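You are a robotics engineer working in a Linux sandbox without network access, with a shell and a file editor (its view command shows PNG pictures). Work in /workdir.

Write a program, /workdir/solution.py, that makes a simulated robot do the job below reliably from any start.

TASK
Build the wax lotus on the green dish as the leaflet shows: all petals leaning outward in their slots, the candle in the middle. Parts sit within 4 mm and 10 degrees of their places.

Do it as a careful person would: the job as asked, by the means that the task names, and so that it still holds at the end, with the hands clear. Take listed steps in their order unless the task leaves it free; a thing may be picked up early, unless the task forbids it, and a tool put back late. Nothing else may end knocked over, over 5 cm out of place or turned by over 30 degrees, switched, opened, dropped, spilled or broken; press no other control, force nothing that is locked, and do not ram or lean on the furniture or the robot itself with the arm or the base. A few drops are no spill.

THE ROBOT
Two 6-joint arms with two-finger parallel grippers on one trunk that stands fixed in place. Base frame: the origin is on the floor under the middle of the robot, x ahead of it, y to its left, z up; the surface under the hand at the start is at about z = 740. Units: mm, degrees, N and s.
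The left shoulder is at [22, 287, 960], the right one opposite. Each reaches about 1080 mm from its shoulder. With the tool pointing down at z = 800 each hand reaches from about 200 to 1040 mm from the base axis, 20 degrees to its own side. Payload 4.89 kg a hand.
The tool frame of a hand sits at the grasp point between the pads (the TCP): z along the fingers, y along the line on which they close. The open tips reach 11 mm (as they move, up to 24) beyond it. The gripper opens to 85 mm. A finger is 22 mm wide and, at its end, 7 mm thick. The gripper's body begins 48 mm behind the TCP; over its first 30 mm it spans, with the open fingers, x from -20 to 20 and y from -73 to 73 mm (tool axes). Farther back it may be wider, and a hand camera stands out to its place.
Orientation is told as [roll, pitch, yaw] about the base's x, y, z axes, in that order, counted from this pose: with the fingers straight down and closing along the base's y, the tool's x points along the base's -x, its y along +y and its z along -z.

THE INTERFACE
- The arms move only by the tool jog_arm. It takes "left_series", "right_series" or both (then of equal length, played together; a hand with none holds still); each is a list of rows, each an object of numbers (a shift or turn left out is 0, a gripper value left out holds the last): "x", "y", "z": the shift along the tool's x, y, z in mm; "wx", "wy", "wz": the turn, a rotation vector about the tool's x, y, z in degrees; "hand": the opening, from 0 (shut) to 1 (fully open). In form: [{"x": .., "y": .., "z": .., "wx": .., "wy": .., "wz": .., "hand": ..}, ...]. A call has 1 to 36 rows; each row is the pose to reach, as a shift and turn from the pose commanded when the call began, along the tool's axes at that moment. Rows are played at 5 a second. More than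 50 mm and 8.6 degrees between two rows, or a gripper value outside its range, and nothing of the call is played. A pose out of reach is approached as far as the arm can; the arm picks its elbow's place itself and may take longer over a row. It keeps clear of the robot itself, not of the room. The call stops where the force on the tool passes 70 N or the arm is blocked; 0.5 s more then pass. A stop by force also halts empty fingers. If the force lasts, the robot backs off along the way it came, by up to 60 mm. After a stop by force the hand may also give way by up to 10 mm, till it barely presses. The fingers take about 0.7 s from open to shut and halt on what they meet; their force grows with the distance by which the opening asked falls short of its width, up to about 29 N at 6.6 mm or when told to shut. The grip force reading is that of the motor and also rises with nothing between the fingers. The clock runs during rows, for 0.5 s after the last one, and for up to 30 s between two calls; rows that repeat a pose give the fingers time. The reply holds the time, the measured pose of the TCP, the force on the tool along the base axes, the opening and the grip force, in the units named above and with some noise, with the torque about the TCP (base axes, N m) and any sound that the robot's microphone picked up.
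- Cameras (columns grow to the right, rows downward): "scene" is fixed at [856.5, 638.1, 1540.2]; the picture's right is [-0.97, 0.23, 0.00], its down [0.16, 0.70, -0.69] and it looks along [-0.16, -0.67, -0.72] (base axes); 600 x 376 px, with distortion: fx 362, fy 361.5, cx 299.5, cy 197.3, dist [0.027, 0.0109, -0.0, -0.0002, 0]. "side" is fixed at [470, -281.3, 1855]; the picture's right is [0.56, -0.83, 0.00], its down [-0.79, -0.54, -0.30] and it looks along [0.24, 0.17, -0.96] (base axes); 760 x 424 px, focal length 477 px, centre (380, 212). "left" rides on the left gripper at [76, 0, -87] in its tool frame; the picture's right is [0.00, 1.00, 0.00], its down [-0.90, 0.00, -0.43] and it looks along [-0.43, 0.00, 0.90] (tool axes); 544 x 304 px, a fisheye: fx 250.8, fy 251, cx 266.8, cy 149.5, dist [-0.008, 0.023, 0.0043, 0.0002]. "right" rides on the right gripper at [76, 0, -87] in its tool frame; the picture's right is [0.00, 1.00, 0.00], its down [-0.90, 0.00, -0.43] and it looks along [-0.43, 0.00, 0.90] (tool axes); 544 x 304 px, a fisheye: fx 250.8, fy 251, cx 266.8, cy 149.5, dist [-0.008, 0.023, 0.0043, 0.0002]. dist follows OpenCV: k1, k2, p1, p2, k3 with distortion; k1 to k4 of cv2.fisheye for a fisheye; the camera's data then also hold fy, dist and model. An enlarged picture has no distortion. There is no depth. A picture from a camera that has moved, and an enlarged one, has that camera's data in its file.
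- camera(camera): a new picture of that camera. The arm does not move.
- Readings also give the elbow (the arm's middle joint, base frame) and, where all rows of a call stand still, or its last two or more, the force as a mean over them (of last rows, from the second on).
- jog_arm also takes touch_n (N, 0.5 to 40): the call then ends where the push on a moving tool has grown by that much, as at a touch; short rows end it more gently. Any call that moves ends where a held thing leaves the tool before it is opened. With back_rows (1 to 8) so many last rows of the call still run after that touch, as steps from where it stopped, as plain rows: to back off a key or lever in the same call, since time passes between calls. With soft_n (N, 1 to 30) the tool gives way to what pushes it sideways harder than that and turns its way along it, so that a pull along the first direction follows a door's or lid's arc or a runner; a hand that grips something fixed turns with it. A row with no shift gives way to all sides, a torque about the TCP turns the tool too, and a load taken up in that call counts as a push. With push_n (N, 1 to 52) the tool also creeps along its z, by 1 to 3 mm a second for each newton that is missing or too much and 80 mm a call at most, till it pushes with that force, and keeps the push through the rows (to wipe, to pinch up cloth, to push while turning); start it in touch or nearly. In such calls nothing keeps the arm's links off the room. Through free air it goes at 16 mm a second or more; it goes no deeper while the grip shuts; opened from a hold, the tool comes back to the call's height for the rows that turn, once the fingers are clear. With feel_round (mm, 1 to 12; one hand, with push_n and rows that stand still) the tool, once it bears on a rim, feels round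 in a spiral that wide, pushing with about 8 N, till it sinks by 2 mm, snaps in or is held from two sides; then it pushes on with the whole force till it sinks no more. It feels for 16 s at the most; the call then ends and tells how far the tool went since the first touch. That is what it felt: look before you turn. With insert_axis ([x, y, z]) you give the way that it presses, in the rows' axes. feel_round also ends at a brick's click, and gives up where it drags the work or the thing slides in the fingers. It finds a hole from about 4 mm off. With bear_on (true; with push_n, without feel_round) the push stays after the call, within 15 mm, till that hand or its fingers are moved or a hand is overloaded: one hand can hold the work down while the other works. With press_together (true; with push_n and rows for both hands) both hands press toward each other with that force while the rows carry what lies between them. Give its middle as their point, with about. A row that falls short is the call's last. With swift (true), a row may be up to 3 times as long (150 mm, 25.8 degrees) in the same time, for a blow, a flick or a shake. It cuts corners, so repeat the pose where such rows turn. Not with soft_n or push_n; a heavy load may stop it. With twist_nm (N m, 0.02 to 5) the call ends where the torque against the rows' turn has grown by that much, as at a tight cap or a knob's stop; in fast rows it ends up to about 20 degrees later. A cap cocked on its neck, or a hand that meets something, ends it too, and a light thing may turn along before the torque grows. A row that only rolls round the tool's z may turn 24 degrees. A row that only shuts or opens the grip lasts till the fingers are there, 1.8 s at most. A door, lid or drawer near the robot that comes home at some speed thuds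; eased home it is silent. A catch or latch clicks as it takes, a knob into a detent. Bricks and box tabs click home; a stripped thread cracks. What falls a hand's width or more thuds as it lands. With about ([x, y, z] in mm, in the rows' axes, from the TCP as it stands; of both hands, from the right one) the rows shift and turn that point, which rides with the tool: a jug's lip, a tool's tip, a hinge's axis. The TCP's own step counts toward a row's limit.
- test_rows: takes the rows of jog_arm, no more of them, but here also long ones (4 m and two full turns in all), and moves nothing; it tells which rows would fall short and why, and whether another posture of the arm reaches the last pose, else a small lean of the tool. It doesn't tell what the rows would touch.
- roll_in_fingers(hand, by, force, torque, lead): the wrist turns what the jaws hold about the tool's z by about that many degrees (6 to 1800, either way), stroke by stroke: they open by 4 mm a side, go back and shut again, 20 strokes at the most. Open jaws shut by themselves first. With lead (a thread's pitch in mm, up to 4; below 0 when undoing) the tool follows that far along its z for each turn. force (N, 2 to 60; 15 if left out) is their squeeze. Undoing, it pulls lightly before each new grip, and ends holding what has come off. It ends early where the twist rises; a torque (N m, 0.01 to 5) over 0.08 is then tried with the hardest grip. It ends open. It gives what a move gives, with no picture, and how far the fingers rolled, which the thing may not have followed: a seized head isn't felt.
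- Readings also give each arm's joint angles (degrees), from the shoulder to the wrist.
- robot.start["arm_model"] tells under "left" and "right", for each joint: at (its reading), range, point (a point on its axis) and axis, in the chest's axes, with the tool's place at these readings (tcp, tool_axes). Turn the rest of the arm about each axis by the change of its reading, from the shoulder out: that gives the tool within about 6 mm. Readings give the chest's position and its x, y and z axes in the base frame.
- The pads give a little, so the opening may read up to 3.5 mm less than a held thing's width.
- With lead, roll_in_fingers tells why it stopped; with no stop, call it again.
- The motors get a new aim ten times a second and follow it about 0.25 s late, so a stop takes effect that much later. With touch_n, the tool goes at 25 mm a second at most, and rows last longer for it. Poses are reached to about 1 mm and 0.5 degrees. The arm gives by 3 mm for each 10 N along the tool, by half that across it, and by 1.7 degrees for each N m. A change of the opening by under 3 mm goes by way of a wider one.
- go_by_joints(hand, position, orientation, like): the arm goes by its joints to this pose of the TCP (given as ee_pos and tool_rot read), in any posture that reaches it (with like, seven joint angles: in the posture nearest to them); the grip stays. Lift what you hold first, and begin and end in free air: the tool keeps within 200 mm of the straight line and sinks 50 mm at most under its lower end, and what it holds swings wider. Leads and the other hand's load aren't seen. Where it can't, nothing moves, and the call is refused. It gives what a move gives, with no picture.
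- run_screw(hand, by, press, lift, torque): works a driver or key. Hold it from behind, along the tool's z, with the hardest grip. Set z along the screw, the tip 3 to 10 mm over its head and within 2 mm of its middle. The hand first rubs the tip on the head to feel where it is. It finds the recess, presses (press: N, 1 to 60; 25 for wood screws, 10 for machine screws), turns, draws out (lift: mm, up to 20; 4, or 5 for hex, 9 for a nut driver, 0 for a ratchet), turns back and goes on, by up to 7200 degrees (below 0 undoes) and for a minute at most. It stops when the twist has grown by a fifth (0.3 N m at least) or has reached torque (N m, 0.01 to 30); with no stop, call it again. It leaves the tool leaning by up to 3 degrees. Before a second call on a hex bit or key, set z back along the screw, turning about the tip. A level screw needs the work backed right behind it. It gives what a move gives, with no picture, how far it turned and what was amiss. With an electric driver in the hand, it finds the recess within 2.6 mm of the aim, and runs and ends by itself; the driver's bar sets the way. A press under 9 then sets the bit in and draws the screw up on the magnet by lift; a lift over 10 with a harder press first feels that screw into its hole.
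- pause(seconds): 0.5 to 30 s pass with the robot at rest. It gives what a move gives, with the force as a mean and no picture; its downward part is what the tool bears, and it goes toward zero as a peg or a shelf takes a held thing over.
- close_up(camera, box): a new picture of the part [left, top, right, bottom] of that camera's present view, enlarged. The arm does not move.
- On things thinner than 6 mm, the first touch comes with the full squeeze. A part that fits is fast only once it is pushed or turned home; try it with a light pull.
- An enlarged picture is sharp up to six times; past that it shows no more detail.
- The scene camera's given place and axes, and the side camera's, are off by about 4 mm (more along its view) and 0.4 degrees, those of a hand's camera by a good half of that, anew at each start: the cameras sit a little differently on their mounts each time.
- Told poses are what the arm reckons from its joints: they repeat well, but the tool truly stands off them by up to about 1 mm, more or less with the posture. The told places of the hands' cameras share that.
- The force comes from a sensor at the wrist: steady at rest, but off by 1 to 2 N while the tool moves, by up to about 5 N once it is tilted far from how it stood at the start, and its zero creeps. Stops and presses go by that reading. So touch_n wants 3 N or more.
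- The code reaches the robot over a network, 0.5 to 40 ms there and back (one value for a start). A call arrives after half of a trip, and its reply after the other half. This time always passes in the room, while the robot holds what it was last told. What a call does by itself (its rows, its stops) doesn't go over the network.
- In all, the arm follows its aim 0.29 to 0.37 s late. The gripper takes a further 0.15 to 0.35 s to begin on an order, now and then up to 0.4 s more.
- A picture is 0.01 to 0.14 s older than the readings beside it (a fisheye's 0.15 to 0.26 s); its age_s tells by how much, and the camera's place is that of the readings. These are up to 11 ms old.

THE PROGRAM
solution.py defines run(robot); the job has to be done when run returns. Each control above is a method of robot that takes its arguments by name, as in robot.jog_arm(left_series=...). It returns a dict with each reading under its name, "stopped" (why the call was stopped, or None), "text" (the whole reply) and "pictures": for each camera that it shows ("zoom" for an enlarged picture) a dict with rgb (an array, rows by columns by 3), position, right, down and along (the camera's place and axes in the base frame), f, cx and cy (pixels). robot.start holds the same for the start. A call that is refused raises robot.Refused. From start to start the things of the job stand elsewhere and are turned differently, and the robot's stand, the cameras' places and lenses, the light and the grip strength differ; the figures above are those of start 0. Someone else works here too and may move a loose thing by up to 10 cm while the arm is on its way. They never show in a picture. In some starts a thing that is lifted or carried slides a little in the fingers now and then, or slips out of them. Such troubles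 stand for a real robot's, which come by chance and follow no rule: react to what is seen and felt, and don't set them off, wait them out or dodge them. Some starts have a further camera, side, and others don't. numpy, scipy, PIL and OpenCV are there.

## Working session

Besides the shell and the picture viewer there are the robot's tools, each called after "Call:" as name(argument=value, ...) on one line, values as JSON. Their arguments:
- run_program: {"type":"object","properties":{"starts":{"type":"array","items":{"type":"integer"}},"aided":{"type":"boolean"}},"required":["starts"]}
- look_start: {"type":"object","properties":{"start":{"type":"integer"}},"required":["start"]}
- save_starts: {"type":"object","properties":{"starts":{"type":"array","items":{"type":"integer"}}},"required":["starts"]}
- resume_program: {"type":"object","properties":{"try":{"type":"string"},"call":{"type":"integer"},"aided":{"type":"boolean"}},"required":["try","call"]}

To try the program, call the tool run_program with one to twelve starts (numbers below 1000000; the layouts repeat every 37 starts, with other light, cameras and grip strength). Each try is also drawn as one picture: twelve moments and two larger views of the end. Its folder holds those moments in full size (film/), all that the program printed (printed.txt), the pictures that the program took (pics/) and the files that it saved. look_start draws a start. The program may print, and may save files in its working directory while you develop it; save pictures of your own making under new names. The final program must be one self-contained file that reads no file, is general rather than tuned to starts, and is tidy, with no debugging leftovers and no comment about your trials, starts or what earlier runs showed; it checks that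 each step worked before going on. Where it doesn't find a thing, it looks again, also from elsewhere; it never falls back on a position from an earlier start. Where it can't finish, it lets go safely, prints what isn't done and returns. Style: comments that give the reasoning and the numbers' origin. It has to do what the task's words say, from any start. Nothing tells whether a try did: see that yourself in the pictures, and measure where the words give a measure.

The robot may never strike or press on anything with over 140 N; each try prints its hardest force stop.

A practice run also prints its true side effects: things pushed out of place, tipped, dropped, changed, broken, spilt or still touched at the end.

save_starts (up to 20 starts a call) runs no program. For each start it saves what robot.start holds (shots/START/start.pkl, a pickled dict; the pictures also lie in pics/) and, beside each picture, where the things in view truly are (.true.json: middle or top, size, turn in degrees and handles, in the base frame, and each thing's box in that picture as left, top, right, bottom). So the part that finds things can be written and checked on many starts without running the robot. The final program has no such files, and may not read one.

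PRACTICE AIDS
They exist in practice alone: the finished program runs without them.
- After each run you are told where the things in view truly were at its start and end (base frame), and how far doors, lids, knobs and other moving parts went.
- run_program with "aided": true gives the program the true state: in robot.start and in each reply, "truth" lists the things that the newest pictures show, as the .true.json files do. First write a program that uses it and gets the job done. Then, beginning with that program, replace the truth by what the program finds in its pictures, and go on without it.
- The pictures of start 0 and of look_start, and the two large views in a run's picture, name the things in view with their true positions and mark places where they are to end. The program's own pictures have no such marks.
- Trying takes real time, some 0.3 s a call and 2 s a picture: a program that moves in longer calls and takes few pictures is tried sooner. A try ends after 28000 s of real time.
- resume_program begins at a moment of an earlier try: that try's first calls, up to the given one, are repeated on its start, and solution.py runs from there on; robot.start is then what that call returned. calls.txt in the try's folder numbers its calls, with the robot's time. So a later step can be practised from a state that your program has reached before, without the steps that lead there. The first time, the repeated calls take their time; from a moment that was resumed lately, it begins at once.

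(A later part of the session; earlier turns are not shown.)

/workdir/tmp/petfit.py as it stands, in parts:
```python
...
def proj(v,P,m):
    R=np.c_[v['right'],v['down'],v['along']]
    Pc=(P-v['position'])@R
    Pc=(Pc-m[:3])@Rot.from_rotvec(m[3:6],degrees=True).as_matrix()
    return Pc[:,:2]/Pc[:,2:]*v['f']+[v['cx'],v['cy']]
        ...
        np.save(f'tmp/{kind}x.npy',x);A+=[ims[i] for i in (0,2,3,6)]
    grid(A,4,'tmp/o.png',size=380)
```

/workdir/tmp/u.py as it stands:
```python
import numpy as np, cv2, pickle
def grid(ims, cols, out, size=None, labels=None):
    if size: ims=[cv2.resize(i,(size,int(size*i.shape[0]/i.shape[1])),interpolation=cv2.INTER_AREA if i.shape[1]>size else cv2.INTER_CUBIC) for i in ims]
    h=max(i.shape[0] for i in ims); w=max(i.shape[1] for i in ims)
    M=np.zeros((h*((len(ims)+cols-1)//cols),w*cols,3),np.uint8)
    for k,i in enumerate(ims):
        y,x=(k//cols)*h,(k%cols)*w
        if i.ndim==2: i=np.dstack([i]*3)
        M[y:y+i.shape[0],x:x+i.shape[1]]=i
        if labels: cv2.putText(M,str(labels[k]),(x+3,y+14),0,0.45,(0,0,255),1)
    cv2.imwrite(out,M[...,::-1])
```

View /workdir/runs/005_start0/film.png

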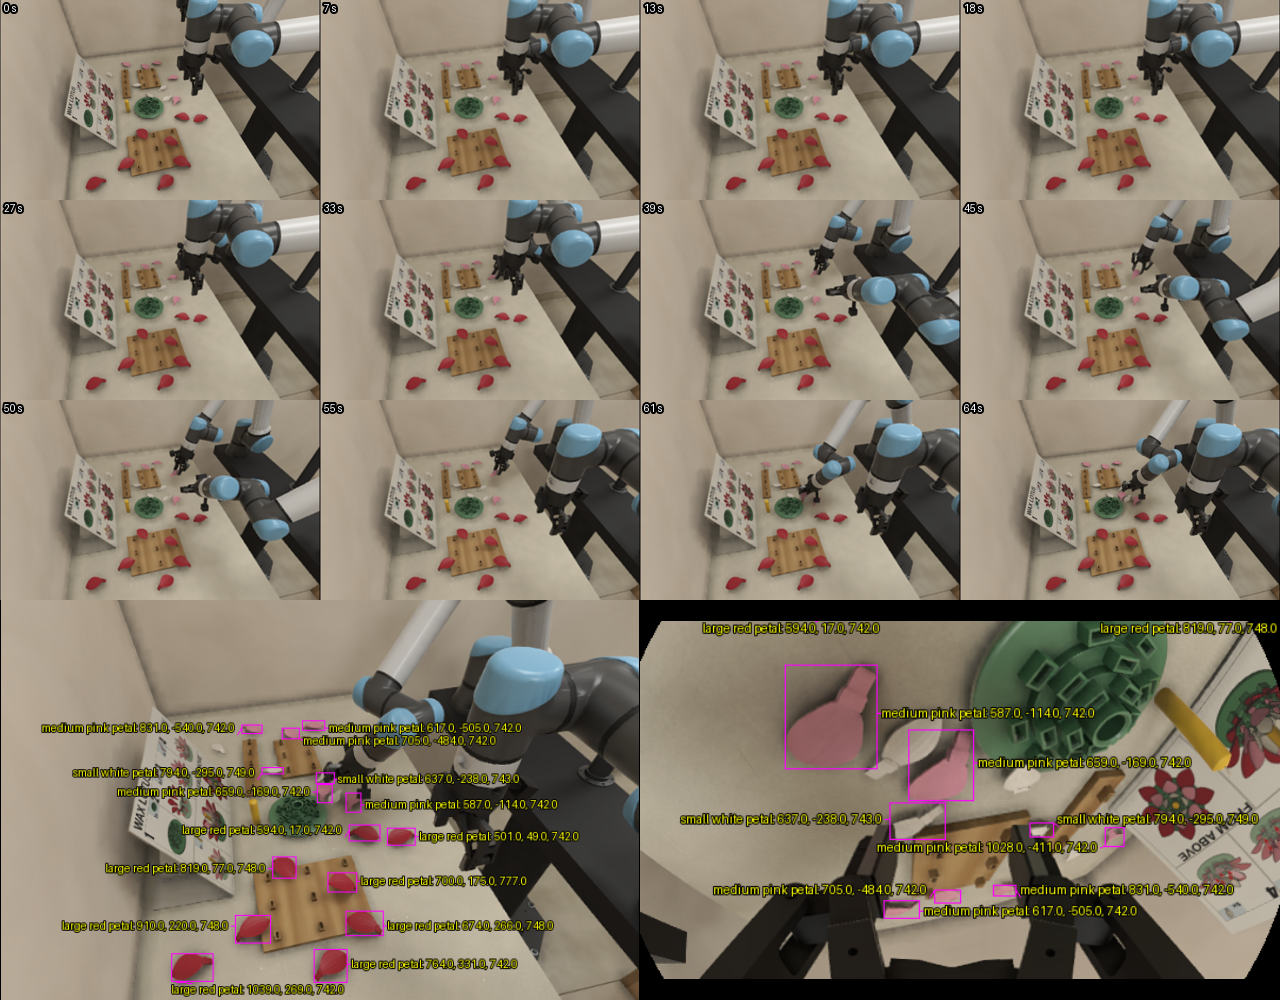

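```bash
cd /workdir; cat > src/kin.py <<'E'
# ---------------------------------------------------------------- geometry helpers
UP = np.array([0., 0., 1.])
DOWN = np.diag([-1., 1., -1.])      # the tool's axes at roll = pitch = yaw = 0


def unit(v):
    return np.asarray(v, float) / np.linalg.norm(v)


def cross(a, b):
    return np.array([a[1] * b[2] - a[2] * b[1], a[2] * b[0] - a[0] * b[2], a[0] * b[1] - a[1] * b[0]])


def turn(vector):
    """Rotation matrix of a rotation vector given in degrees."""
    return cv2.Rodrigues(np.radians(np.asarray(vector, float)))[0]


def turn_of(R):
    return Rotation.from_matrix(R).as_rotvec(degrees=True)


def rot_x(a):
    return turn([a, 0, 0])


def rot_y(a):
    return turn([0, a, 0])


def rot_z(a):
    return turn([0, 0, a])


def angle(a, b):
    return math.degrees(math.acos(max(-1., min(1., float(unit(a) @ unit(b))))))


class Pose:
    """A rigid placement. pose @ pose chains, pose(points) maps points."""

    def __init__(self, R=None, p=(0, 0, 0)):
        self.R = np.eye(3) if R is None else np.asarray(R, float)
        self.p = np.asarray(p, float)

    def __matmul__(self, other):
        return Pose(self.R @ other.R, self.R @ other.p + self.p)

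    def __call__(self, points):
        return np.asarray(points, float) @ self.R.T + self.p

    def inv(self):
        return Pose(self.R.T, -self.R.T @ self.p)

    def shifted(self, d):
        return Pose(self.R, self.p + d)

    def backed(self, d):
        """The same pose, d mm back along its own z."""
        return self.shifted(-d * self.R[:, 2])

    def gap(self, other):
        return np.linalg.norm(self.p - other.p), np.linalg.norm(turn_of(self.R.T @ other.R))


# ---------------------------------------------------------------- the arms
# Link lengths as they follow from the joint points in robot.start["arm_model"].
UPPER, FORE, SIDEWAYS, WRIST, TOOL = 425., 392., 134., 100., 242.
ROLL_LIMIT = 171.                   # the last joint stops at 175 degrees


def tip_reach(width):
    """How far the finger tips stand beyond the TCP: they swing on 57 mm links, from 11 mm to 24 mm."""
    return 11 + 0.935 * (math.sqrt(57.15 ** 2 - (width / 2 - 4.9) ** 2) - 43.)


class Arm:
    """One arm: its kinematics, and moves given in the base frame."""

    def __init__(self, robot, side):
        self.robot, self.side = robot, side
        self.sign = 1 if side == 'right' else -1
        self.base = np.array(robot.start['chest position']) + robot.start['arm_model'][side]['point'][0]
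        self.read(robot.start)
        self.aim = self.pose
        self.opening = 85.

    def read(self, reply):
        get = lambda name: reply[f'{self.side}_{name}']
        self.pose = Pose(Rotation.from_euler('xyz', get('tool_rot'), degrees=True).as_matrix() @ DOWN, get('ee_pos'))
        self.width, self.force = get('width'), np.array(get('ft_force'))
        self.reply = reply

    def wrist_axes(self, p, z):
        """For a TCP and tool direction: the wrist's centre, the arm plane's normal, the wrist's cross axis."""
        centre = p - TOOL * z
        d = centre - self.base
        pan = math.atan2(d[1], d[0]) - math.asin(self.sign * SIDEWAYS / max(math.hypot(d[0], d[1]), 2 * SIDEWAYS))
        normal = np.array([-math.sin(pan), math.cos(pan), 0.])
        return centre, normal, unit(cross(z, normal))

    def roll(self, pose):
        """The last joint's angle, counted about the tool's z."""
        axis = self.wrist_axes(pose.p, pose.R[:, 2])[2]
        return math.degrees(math.atan2(axis @ pose.R[:, 1], -axis @ pose.R[:, 0]))

    def pose_of(self, p, z, roll):
        x = -self.wrist_axes(p, z)[2]
        return Pose(np.c_[x, cross(z, x), z] @ rot_z(roll), p)

    def joints(self, pose):
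        """Elbow, two wrist points and wrist centre for a pose, or None where the arm cannot stand so."""
        z = pose.R[:, 2]
        centre, normal, axis = self.wrist_axes(pose.p, z)
        ahead = cross(normal, UP)
        wrist = centre - WRIST * axis
        r, h = (wrist - self.base) @ ahead, wrist[2] - self.base[2]
        span = math.hypot(r, h)
        # Stay off the stretched elbow, the folded elbow, the lined-up wrist and the roll's stop.
        if not 260 < span < 808 or abs(z @ normal) > 0.88 or abs(self.roll(pose)) > ROLL_LIMIT:
            return None
        lift = math.atan2(h, r) + math.acos((span ** 2 + UPPER ** 2 - FORE ** 2) / (2 * span * UPPER))
        elbow = self.base + UPPER * (math.cos(lift) * ahead + math.sin(lift) * UP) + 7 * self.sign * normal
        return elbow, wrist - 127 * self.sign * normal, wrist, centre

    def line(self, a, b, step=45., spin=8.):
        """Poses from a to b: the TCP goes straight and the roll never passes its stop."""
        roll_a, roll_b = self.roll(a), self.roll(b)
        gap, turned = a.gap(b)
        n = max(1, math.ceil(gap / step), math.ceil(max(turned, abs(roll_b - roll_a) * 0.8) / spin))
        while True:
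            poses = [a] + [self.pose_of(a.p + (b.p - a.p) * t, unit(a.R[:, 2] * (1 - t) + b.R[:, 2] * t),
                                        roll_a + (roll_b - roll_a) * t) for t in np.arange(1, n) / n] + [b]
            if max(u.gap(v)[1] for u, v in zip(poses, poses[1:])) <= spin + 0.3:
                return poses[1:]
            n = math.ceil(n * 1.15)

    def play(self, poses, opening=None, **options):
        """Play poses as rows. Returns why it stopped, or None."""
        if opening is not None:
            self.opening = opening
        while poses:
            rows = []
            for pose in poses[:36]:
                step = self.aim.inv() @ pose
                spin = turn_of(step.R)
                if np.linalg.norm(spin) > 165:      # a rotation vector flips at 180 degrees
                    break
                rows.append(dict(zip(('x', 'y', 'z', 'wx', 'wy', 'wz'), map(float, np.r_[step.p, spin]))))
                if opening is not None:
                    rows[-1]['hand'] = min(1., opening / 85.)
            reply = self.robot.jog_arm(**{self.side + '_series': rows}, **options)
            self.read(reply)
            self.aim, poses = poses[len(rows) - 1], poses[len(rows):]
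            off, turned = self.aim.gap(self.pose)
            if reply['stopped'] or off > 12 or turned > 5:
                self.aim = self.pose
                return reply['stopped'] or 'fell short'
        return None

    def move(self, *goals, opening=None, step=45., spin=8., rest=2, **options):
        poses = [self.aim]
        for goal in goals:
            poses += self.line(poses[-1], goal, step, spin)
        return self.play(poses[1:] + poses[-1:] * rest, opening, **options)

    def grip(self, opening):
        self.play([self.aim] * 3, opening)
E
cat > src/head.py <<'E'
import math
import pickle, time

import cv2
import numpy as np
from scipy.spatial.transform import Rotation

E
cat > tmp/t.py <<'E'
import sys; sys.path[:0]=['tmp']
from u import *
exec(open('src/head.py').read()+open('src/kin.py').read())
class Rb: pass
for s in [0,3,16]:
  rb=Rb(); rb.start=pickle.load(open(f'shots/{s}/start.pkl','rb'))
  for side in ['left','right']:
    a=Arm(rb,side); print(np.round(np.array(a.joints(a.pose))[:3]-[0,0,960]-np.array(rb.start['arm_model'][side]['point'])[3:6],1).ravel(), round(a.roll(a.pose),1), rb.start[side+'_joint angles'][6])
d=pickle.load(open('runs/005_start0/ex.pkl','rb'));ims=[]
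for k,axis in [(0,1),(3,0)]:
    v,p,R=d['show',k];Rc=np.c_[v['right'],v['down'],v['along']]
    im=cv2.resize(np.clip(255*(v['rgb']/255.)**.6,0,255).astype(np.uint8),None,fx=1.4,fy=1.4)
    def pr(P):
        c=(R@P+p-v['position'])@Rc;return tuple(((c[:2]/c[2]*v['f']+[v['cx'],v['cy']])*1.4).astype(int).tolist())
    e=np.eye(3)[1-axis]
    for a in range(-100,101,20):
        cv2.line(im,pr(e*a+[0,0,40]),pr(e*a+[0,0,-140]),(0,255,255) if a else (255,0,0),1);cv2.putText(im,str(a),pr(e*a+[0,0,42]),0,.4,(0,0,255))
    for z in range(-140,41,20):
        cv2.line(im,pr(e*100+[0,0,z]),pr(-e*100+[0,0,z]),(0,255,255) if z else (255,0,0),1)
    print(R.T@(v['position']-p))
    ims.append(im[150:,:])
grid(ims,2,'tmp/o.png')
E
python3 tmp/t.py
```

```text
[ 0.1 -0.1 -0.2  0.1 -0.2 -0.2  0.1 -0.2 -0.2] -16.0 16.0
[-0.  -0.  -0.1 -0.  -0.2  0.   0.  -0.2  0. ] -6.4 -6.4
[-0.   0.  -0.  -0.2 -0.  -0.2 -0.1 -0.  -0.2] -3.7 3.7
[ 0.   0.1 -0.1  0.   0.1 -0.2 -0.1  0.  -0.2] -4.0 -4.0
[-0.   0.1 -0.3  0.   0.1 -0.   0.   0.2 -0. ] -18.8 18.8
[ 0.1  0.1 -0.3  0.2  0.1 -0.1  0.2  0.1 -0.1] -16.1 -16.1
[  97.43229107 -401.21404866  -71.58048488]
[ 398.40984086   34.34342478 -123.47594049]
```

View /workdir/tmp/o.png

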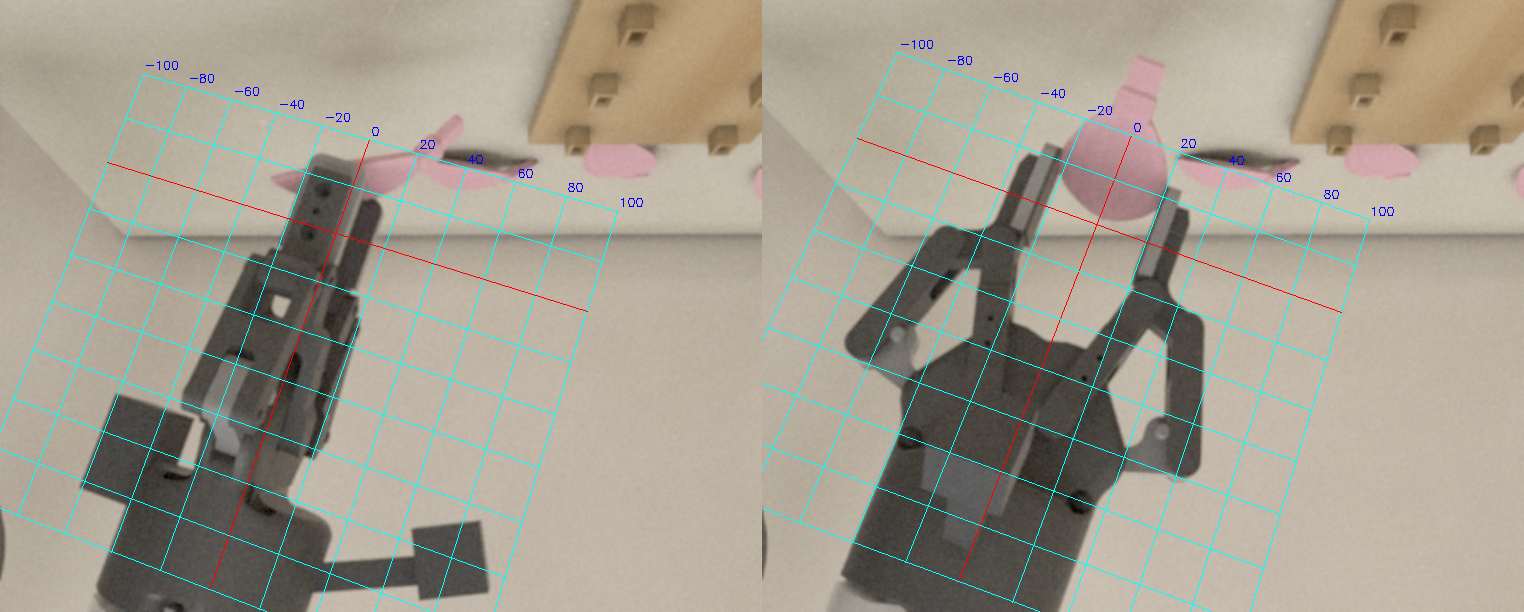

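```bash
cd /workdir; cat > src/exlib.py <<'E'
CAM_P = np.array([76., 0, -87])
CAM_R = np.array([[0, 1., 0], [-0.9023, 0, -0.4312], [-0.4312, 0, 0.9023]]).T
def fish_px(cam, Pc):
    Pc = np.atleast_2d(Pc)
    r = np.hypot(Pc[:, 0], Pc[:, 1]) + 1e-9
    th = np.arctan2(r, Pc[:, 2]); k = cam['dist']
    td = th * (1 + k[0] * th**2 + k[1] * th**4 + k[2] * th**6 + k[3] * th**8)
    return np.c_[cam['cx'] + cam['f'] * td * Pc[:, 0] / r, cam['cy'] + cam['fy'] * td * Pc[:, 1] / r]
def zoom_at(robot, arm, P, rad):
    cam = robot.start['pictures'][arm.side]
    Pc = CAM_R.T @ (arm.pose.inv()(P) - CAM_P)
    u, v = fish_px(cam, Pc)[0]; h = cam['f'] * rad / np.linalg.norm(Pc)
    box = [int(max(0, u - h)), int(max(0, v - h)), int(min(543, u + h)), int(min(303, v + h))]
    return robot.close_up(camera=arm.side, box=box)['pictures']['zoom']
def view_pose(P, yaw, pitch, dist, off=0.):
    R = rot_z(yaw) @ rot_y(pitch) @ DOWN
    d = R @ CAM_R @ np.array([0, -math.sin(math.radians(off)), math.cos(math.radians(off))])
    return Pose(R, np.array(P) - d * dist - R @ CAM_P)
def grasp(G, w, th, side, xo, depth):
    t = math.radians(th)
    z = np.array([0, math.sin(t), -math.cos(t)]); x = side * np.array([0, -math.cos(t), -math.sin(t)])
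    return Pose(np.c_[x, np.cross(z, x), z], np.array(G) - x * xo - z * (tip_reach(w) - depth))
def brief(a, tag):
    r = a.reply; s = a.side
    print(tag, r['t'], r[s + '_ee_pos'], r[s + '_tool_rot'], r[s + '_ft_force'], r[s + '_width'], r[s + '_gripper_force'], (r['stopped'] or '')[:30], [l for l in r['text'].split('\n') if not l.startswith(('left', 'right', 't:', 'chest', 'stopped'))], round(time.time() % 1000))
def truth(robot, i, near):
    t = robot.camera(camera='side')['truth']
    print('truth', [(q['centre'], q['yaw'], q['tilt']) for q in t if q['name'].split()[1] == i and np.linalg.norm(np.array(q['centre'][:2]) - near[:2]) < 110])
E
cat > src/ex4.py <<'E'
def run(robot):
    L, Rr = Arm(robot, 'left'), Arm(robot, 'right')
    out = {}
    dish = np.array([749.03, -95.4, 0])
    for A, B, kind, P, G, w, th, az, rad, top, s in [
        (Rr, L, 'pink', Pose(rot_z(98.29) @ rot_x(-61.8), [587.29, -311.81, 741.24]), [0, 12.6, 49], 44, 27, 210.5, 39, 771.2, 1),
        (L, Rr, 'red', Pose(rot_z(68.35) @ rot_x(-42.4), [629.47, 4.2, 741.6]), [0, 24.5, 46], 50, 20, 113, 55, 763.2, -1)]:
        g = grasp(G, w, th, s, 0, 4); T = P @ g
        A.move(Pose(A.aim.R, [T.p[0], T.p[1], 920]), T.backed(25).shifted([0, 0, 60]), T.backed(25), opening=w + 16); brief(A, 'pre')
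        A.move(T, step=4, touch_n=4, rest=0); brief(A, 'down')
        A.grip(0); brief(A, 'shut')
        A.move(T.shifted([0, 0, 80]), step=20); brief(A, 'up')
        out[kind, 'in'] = (zoom_at(robot, A, (A.pose @ g.inv())([0, 15, 35]), 55), A.pose.p, A.pose.R)
        C = np.array([560, -60, 920.])
        B.move(Pose(B.aim.R, [560, -B.sign * 300, 1000]))
        B.move(view_pose(C, B.sign * 90, -60, 210)); brief(B, 'cam')
        for k, (yaw, tilt) in enumerate([(90, 10), (90, 60), (45, 20), (0, 10), (135, 30)]):
            Q = Pose(rot_z(yaw * s + (0 if A is Rr else 0) + (180 if A is Rr else 180)) @ rot_x(-tilt)); Q.p = C - Q.R @ G
            if A.joints(Q @ g) is None: print('skip', k); continue
            A.move(Q @ g, rest=3)
            out[kind, 'show', k] = (zoom_at(robot, B, C, 65), Q.p, Q.R); brief(A, 'show')
        B.move(Pose(B.aim.R, [560, -B.sign * 300, 1000]), Pose(DOWN, [450, -B.sign * 400, 1000]))
        S = Pose(rot_z(az - 90), dish + rot_z(az) @ [rad, 0, top])
        A.move((S @ g).shifted([0, 0, 80]), (S @ g).shifted([0, 0, 4]), rest=3)
        out[kind, 'above'] = (zoom_at(robot, A, S([0, 5, 20]), 65), A.pose.p, A.pose.R); brief(A, 'above')
        A.move(A.aim.shifted([0, 0, -22]), step=2, touch_n=5, rest=0); brief(A, 'ins')
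        out[kind, 'inserted'] = (zoom_at(robot, A, S([0, 5, 20]), 65), A.pose.p, A.pose.R); truth(robot, kind, dish)
        A.move(A.aim.shifted([0, 0, -10]), step=1, touch_n=15, rest=0); brief(A, 'ins2'); truth(robot, kind, dish)
        A.grip(w + 8); brief(A, 'open')
        out[kind, 'open'] = (zoom_at(robot, A, S([0, 5, 20]), 65), A.pose.p, A.pose.R)
        A.move(A.aim.backed(50), A.aim.shifted([0, 0, 150]), step=25); truth(robot, kind, dish)
        A.move(Pose(DOWN, [450, -A.sign * 400, 1000]))
    pickle.dump(out, open('ex.pkl', 'wb'))
E
cat src/head.py src/kin.py src/exlib.py src/ex4.py > solution.py; cat > tmp/showex.py <<'E'
import sys,glob; sys.path.insert(0,'tmp')
from u import *
f=sorted(glob.glob('runs/*/ex.pkl'))[-1]
d=pickle.load(open(f,'rb'))
grid([v[0]['rgb'] for v in d.values()],int(sys.argv[1]),'tmp/o.png',size=int(sys.argv[2]),labels=list(d))
print(open(f.replace('ex.pkl','printed.txt')).read()[:2500])
E
```

```text
(no output)
```

Call:
run_program(starts=[0], aided=true)

```text
start 0: the program ran to its end; ended at 116 s after 63 calls; force stops 0; side effects: none; picture: runs/006_start0/film.png
truly, at the start (base frame, mm): large red petal middle [700.0, 175.0, 777.0], turned -90.0 degrees; large red petal middle [501.0, 49.0, 742.0], turned -85.0 degrees; large red petal middle [594.0, 17.0, 742.0], turned 68.0 degrees; large red petal middle [764.0, 331.0, 742.0], turned 116.0 degrees; large red petal middle [819.0, 77.0, 748.0], turned 28.0 degrees; large red petal middle [1039.0, 269.0, 742.0], turned -84.0 degrees; large red petal middle [910.0, 220.0, 748.0], turned 107.0 degrees; large red petal middle [674.0, 266.0, 748.0], turned -121.0 degrees; medium pink petal middle [1028.0, -411.0, 742.0], turned -136.0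 degrees; medium pink petal middle [617.0, -505.0, 742.0], turned 83.0 degrees; medium pink petal middle [831.0, -540.0, 742.0], turned 52.0 degrees; medium pink petal middle [587.0, -114.0, 742.0], turned 144.0 degrees; medium pink petal middle [550.0, -317.0, 742.0], turned 98.0 degrees; medium pink petal middle [705.0, -484.0, 742.0], turned 29.0 degrees; small white petal middle [637.0, -238.0, 743.0], turned 122.0 degrees; small white petal middle [794.0, -295.0, 749.0], turned 69.0 degrees
truly, at the end (base frame, mm): large red petal middle [700.0, 175.0, 777.0], turned -90.0 degrees; large red petal middle [501.0, 49.0, 742.0], turned -85.0 degrees; large red petal middle [691.0, -15.0, 751.0], turned -3.0 degrees; large red petal middle [764.0, 331.0, 742.0], turned 116.0 degrees; large red petal middle [819.0, 77.0, 748.0], turned 28.0 degrees; large red petal middle [1039.0, 269.0, 742.0], turned -84.0 degrees; large red petal middle [910.0, 220.0, 748.0], turned 107.0 degrees; large red petal middle [674.0, 266.0, 748.0], turned -121.0 degrees; medium pink petal middle [1028.0, -411.0, 742.0], turned -136.0 degrees; medium pink petal middle [617.0, -505.0, 742.0], turned 83.0 degrees; medium pink petal middle [831.0, -540.0, 742.0], turned 52.0 degrees; medium pink petal middle [587.0, -114.0, 742.0], turned 144.0 degrees; medium pink petal middle [676.0, -118.0, 755.0], turned 76.0 degrees; medium pink petal middle [705.0, -484.0, 742.0], turned 29.0 degrees; small white petal middle [637.0, -238.0, 743.0], turned 122.0 degrees; small white petal middle [794.0, -295.0, 749.0], turned 69.0 degrees
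.6, 847.7] [-0.2, 34.9, -171.6] [-0.2, 1.0, -1.8] 43.5 28.6  [] 544
cam 20.2 [560.0, 36.2, 958.9] [0.2, -59.8, -90.2] [-0.7, 1.2, -0.6] 85.3 0.2  [] 554
show 26.5 [554.3, -60.4, 937.2] [0.3, -16.9, -0.1] [0.0, 0.2, -0.8] 43.5 28.6  [] 566
show 29.2 [569.6, -60.3, 935.0] [0.2, 33.1, -0.1] [0.8, -0.5, 0.4] 43.5 28.2  [] 571
show 32.0 [558.8, -58.3, 937.7] [0.3, -6.9, -44.9] [0.8, 0.3, -0.5] 43.5 29.0  [] 577
show 34.5 [560.2, -54.3, 937.3] [0.0, -17.2, -89.8] [0.5, -0.2, 0.1] 43.5 28.6  [] 581
show 39.2 [560.3, -59.3, 937.7] [0.0, 3.0, 45.0] [-0.1, 0.6, -0.1] 43.5 29.2  [] 588
above 51.6 [711.9, -117.8, 840.2] [0.1, -27.0, -149.5] [1.3, 0.3, 1.0] 43.5 28.1  [] 604
ins 52.8 [711.7, -117.8, 838.6] [0.1, -27.0, -149.5] [0.7, 0.0, 1.0] 43.5 28.4 stopped in row 3 (right hand): [] 606
truth [([702.0, -125.0, 808.0], 122.0, 4)]
ins2 55.0 [711.7, -117.6, 838.4] [0.1, -27.0, -149.5] [0.3, -0.3, 1.5] 43.5 27.8 stopped in row 8 (right hand): [] 611
truth [([702.0, -124.0, 808.0], 122.0, 4)]
open 56.7 [711.7, -117.6, 838.4] [0.0, -27.0, -149.5] [0.6, 0.2, 0.9] 52.4 0.0  [] 615
truth [([676.0, -118.0, 755.0], 76.0, 81)]
pre 68.8 [567.6, 26.6, 800.5] [-0.1, -22.7, -21.8] [-0.6, 1.9, 0.8] 66.4 0.1  [] 629
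down 70.8 [577.7, 22.9, 777.2] [-0.1, -22.7, -21.8] [-1.1, 1.7, 0.4] 66.4 0.0  [] 632
shut 73.2 [578.3, 24.3, 781.8] [0.9, -23.0, -22.1] [-0.2, 4.6, 11.3] 9.9 28.9  [] 635
up 75.1 [576.5, 23.8, 857.5] [-0.1, -22.7, -21.8] [-1.6, 1.6, 0.2] 4.3 25.6  [] 638
cam 80.8 [560.3, -156.1, 958.4] [0.3, -60.1, 89.7] [-0.5, 0.2, -2.6] 52.4 0.0  [] 650
show 83.0 [561.2, -60.8, 939.5] [-0.4, 9.9, -0.5] [0.1, 0.7, -0.1] 4.3 25.7  [] 656
show 85.7 [547.6, -60.6, 935.7] [-0.6, -40.1, 0.0] [-0.9, 2.1, 0.5] 4.3 25.7  [] 662
show 88.6 [558.5, -60.9, 940.4] [-0.4, 0.0, 44.8] [0.2, 0.6, 0.2] 4.3 25.7  [] 668
show 91.1 [558.0, -57.9, 939.6] [0.0, 10.3, 89.7] [-0.7, 0.4, 0.0] 4.3 25.3  [] 672
show 95.8 [555.7, -58.4, 939.2] [0.1, -10.3, -45.3] [-0.9, 1.1, -0.2] 4.3 25.6  [] 681
above 103.1 [718.8, -29.0, 832.2] [0.0, 19.7, -67.4] [1.6, 0.8, -0.3] 4.3 25.3  [] 695
ins 104.7 [719.0, -29.3, 828.2] [0.0, 19.7, -67.4] [0.8, 0.6, 0.4] 4.3 25.2 stopped in row 5 (left hand):  [] 697
truth [([708.0, -26.0, 788.0], 80.0, 60)]
ins2 107.4 [719.5, -28.8, 827.1] [0.3, 19.6, -67.2] [1.2, 1.0, 0.6] 4.3 25.3 stopped in row 10 (left hand): [] 704
truth [([709.0, -26.0, 788.0], 81.0, 62)]
open 109.5 [718.7, -28.8, 827.2] [0.0, 19.8, -67.3] [1.0, 0.7, 0.7] 58.0 0.0  [] 707
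truth [([691.0, -15.0, 751.0], -3.0, 65)]
```

```bash
cd /workdir; python3 tmp/showex.py 6 300
```

```text
pre 7.3 [514.2, -322.2, 788.1] [-0.2, 34.9, -171.6] [-0.2, 1.0, -1.3] 60.3 0.0  [] 536
down 9.4 [528.6, -321.0, 768.1] [-0.2, 34.9, -171.6] [-0.5, 1.3, -0.8] 60.3 0.0  [] 538
shut 11.8 [528.5, -321.0, 768.1] [-0.2, 34.9, -171.6] [-0.5, 1.3, -1.5] 43.5 28.8  [] 541
up 13.7 [528.3, -320.6, 847.7] [-0.2, 34.9, -171.6] [-0.2, 1.0, -1.8] 43.5 28.6  [] 544
cam 20.2 [560.0, 36.2, 958.9] [0.2, -59.8, -90.2] [-0.7, 1.2, -0.6] 85.3 0.2  [] 554
show 26.5 [554.3, -60.4, 937.2] [0.3, -16.9, -0.1] [0.0, 0.2, -0.8] 43.5 28.6  [] 566
show 29.2 [569.6, -60.3, 935.0] [0.2, 33.1, -0.1] [0.8, -0.5, 0.4] 43.5 28.2  [] 571
show 32.0 [558.8, -58.3, 937.7] [0.3, -6.9, -44.9] [0.8, 0.3, -0.5] 43.5 29.0  [] 577
show 34.5 [560.2, -54.3, 937.3] [0.0, -17.2, -89.8] [0.5, -0.2, 0.1] 43.5 28.6  [] 581
show 39.2 [560.3, -59.3, 937.7] [0.0, 3.0, 45.0] [-0.1, 0.6, -0.1] 43.5 29.2  [] 588
above 51.6 [711.9, -117.8, 840.2] [0.1, -27.0, -149.5] [1.3, 0.3, 1.0] 43.5 28.1  [] 604
ins 52.8 [711.7, -117.8, 838.6] [0.1, -27.0, -149.5] [0.7, 0.0, 1.0] 43.5 28.4 stopped in row 3 (right hand): [] 606
truth [([702.0, -125.0, 808.0], 122.0, 4)]
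ins2 55.0 [711.7, -117.6, 838.4] [0.1, -27.0, -149.5] [0.3, -0.3, 1.5] 43.5 27.8 stopped in row 8 (right hand): [] 611
truth [([702.0, -124.0, 808.0], 122.0, 4)]
open 56.7 [711.7, -117.6, 838.4] [0.0, -27.0, -149.5] [0.6, 0.2, 0.9] 52.4 0.0  [] 615
truth [([676.0, -118.0, 755.0], 76.0, 81)]
pre 68.8 [567.6, 26.6, 800.5] [-0.1, -22.7, -21.8] [-0.6, 1.9, 0.8] 66.4 0.1  [] 629
down 70.8 [577.7, 22.9, 777.2] [-0.1, -22.7, -21.8] [-1.1, 1.7, 0.4] 66.4 0.0  [] 632
shut 73.2 [578.3, 24.3, 781.8] [0.9, -23.0, -22.1] [-0.2, 4.6, 11.3] 9.9 28.9  [] 635
up 75.1 [576.5, 23.8, 857.5] [-0.1, -22.7, -21.8] [-1.6, 1.6, 0.2] 4.3 25.6  [] 638
cam 80.8 [560.3, -156.1, 958.4] [0.3, -60.1, 89.7] [-0.5, 0.2, -2.6] 52.4 0.0  [] 650
show 83.0 [561.2, -60.8, 939.5] [-0.4, 9.9, -0.5] [0.1, 0.7, -0.1] 4.3 25.7  [] 656
show 85.7 [547.6, -60.6, 935.7] [-0.6, -40.1, 0.0] [-0.9, 2.1, 0.5] 4.3 25.7  [] 662
show 88.6 [558.5, -60.9, 940.4] [-0.4, 0.0, 44.8] [0.2, 0.6, 0.2] 4.3 25.7  [] 668
show 91.1 [558.0, -57.9, 939.6] [0.0, 10.3, 89.7] [-0.7, 0.4, 0.0] 4.3 25.3  [] 672
show 95.8 [555.7, -58.4, 939.2] [0.1, -10.3, -45.3] [-0.9, 1.1, -0.2] 4.3 25.6  [] 681
above 103.1 [718.8, -29.0, 832.2] [0.0, 19.7, -67.4] [1.6, 0.8, -0.3] 4.3 25.3  [] 695
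ins 104.7 [719.0, -29.3, 828.2] [0.0, 19.7, -67.4] [0.8, 0.6, 0.4] 4.3 25.2 stopped in row 5 (left hand):  [] 697
truth [([708.0, -26.0, 788.0], 80.0, 60)]
```

View /workdir/tmp/o.png

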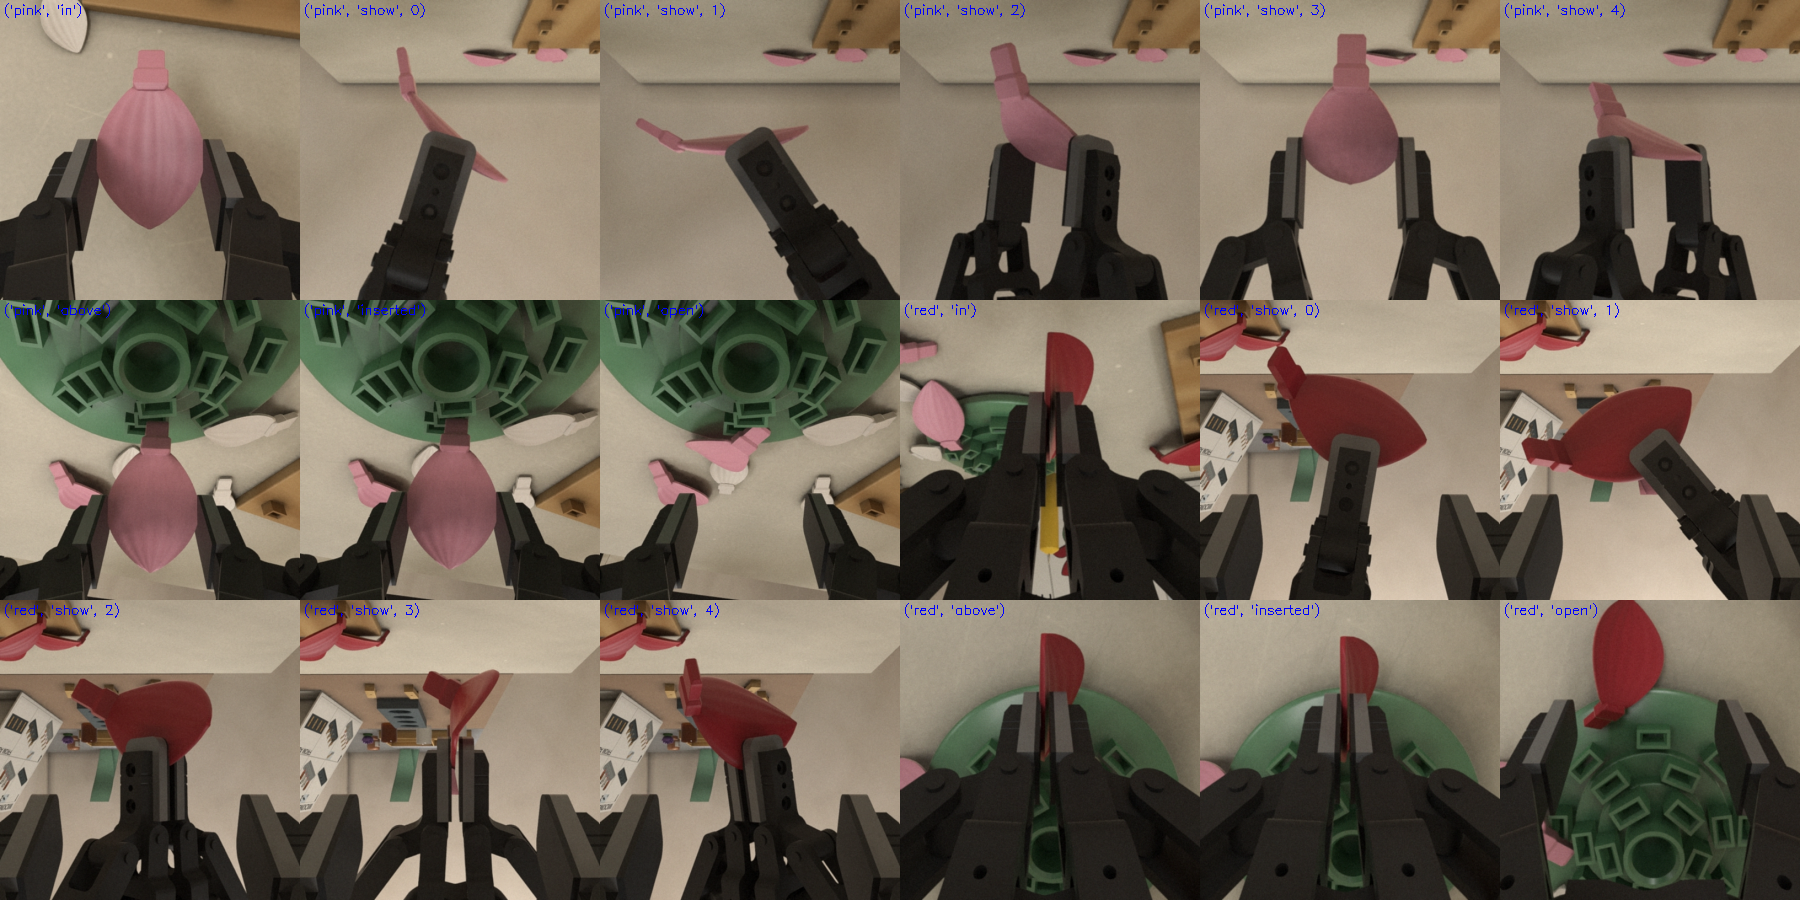

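```bash
cd /workdir
cat > tmp/t.py <<'E'
import sys,json,glob; sys.path[:0]=['tmp']
from u import *
ims=[]
for s in [0,2,3,7,9,10,11,13,14,15,16,17]:
    st=pickle.load(open(f'shots/{s}/start.pkl','rb'));v=st['pictures']['side']
    X,Y=np.meshgrid(np.arange(1300,200,-3.),np.arange(650,-800,-3.),indexing='ij')
    P=np.dstack([X,Y,X*0+740])-v['position'];c=P@np.c_[v['right'],v['down'],v['along']]
    im=cv2.remap(v['rgb'],(c[...,0]/c[...,2]*v['f']+v['cx']).astype('f'),(c[...,1]/c[...,2]*v['f']+v['cy']).astype('f'),cv2.INTER_LINEAR)
    for x in range(300,1300,200): cv2.line(im,(0,(1300-x)//3),(500,(1300-x)//3),(0,255,255));cv2.putText(im,str(x),(0,(1300-x)//3),0,.35,(0,0,255))
    for y in range(-600,650,200): cv2.line(im,((650-y)//3,0),((650-y)//3,400),(0,255,255));cv2.putText(im,str(y),((650-y)//3,360),0,.35,(0,0,255))
    ims.append(im)
grid(ims,4,'tmp/o.png',labels=[0,2,3,7,9,10,11,13,14,15,16,17])
A={}
for s in range(20):
    for t in json.load(open(f'shots/{s}/pics/000_side.true.json'))['things']: A.setdefault(t['name'],[]).append(t['centre'])
for k,a in A.items(): print(k,np.percentile(a,[0,5,50,95,100],axis=0).T[:2].round())
E
python3 tmp/t.py
```

```text
large red petal [[ 345.  478.  734.  970. 1055.]
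 [-132.   -0.  217.  439.  493.]]
medium pink petal [[ 380.  445.  640.  917. 1093.]
 [-562. -502. -303.  -26.  133.]]
small white petal [[ 408.  498.  784.  960. 1007.]
 [-558. -458. -232.   64.   71.]]
```

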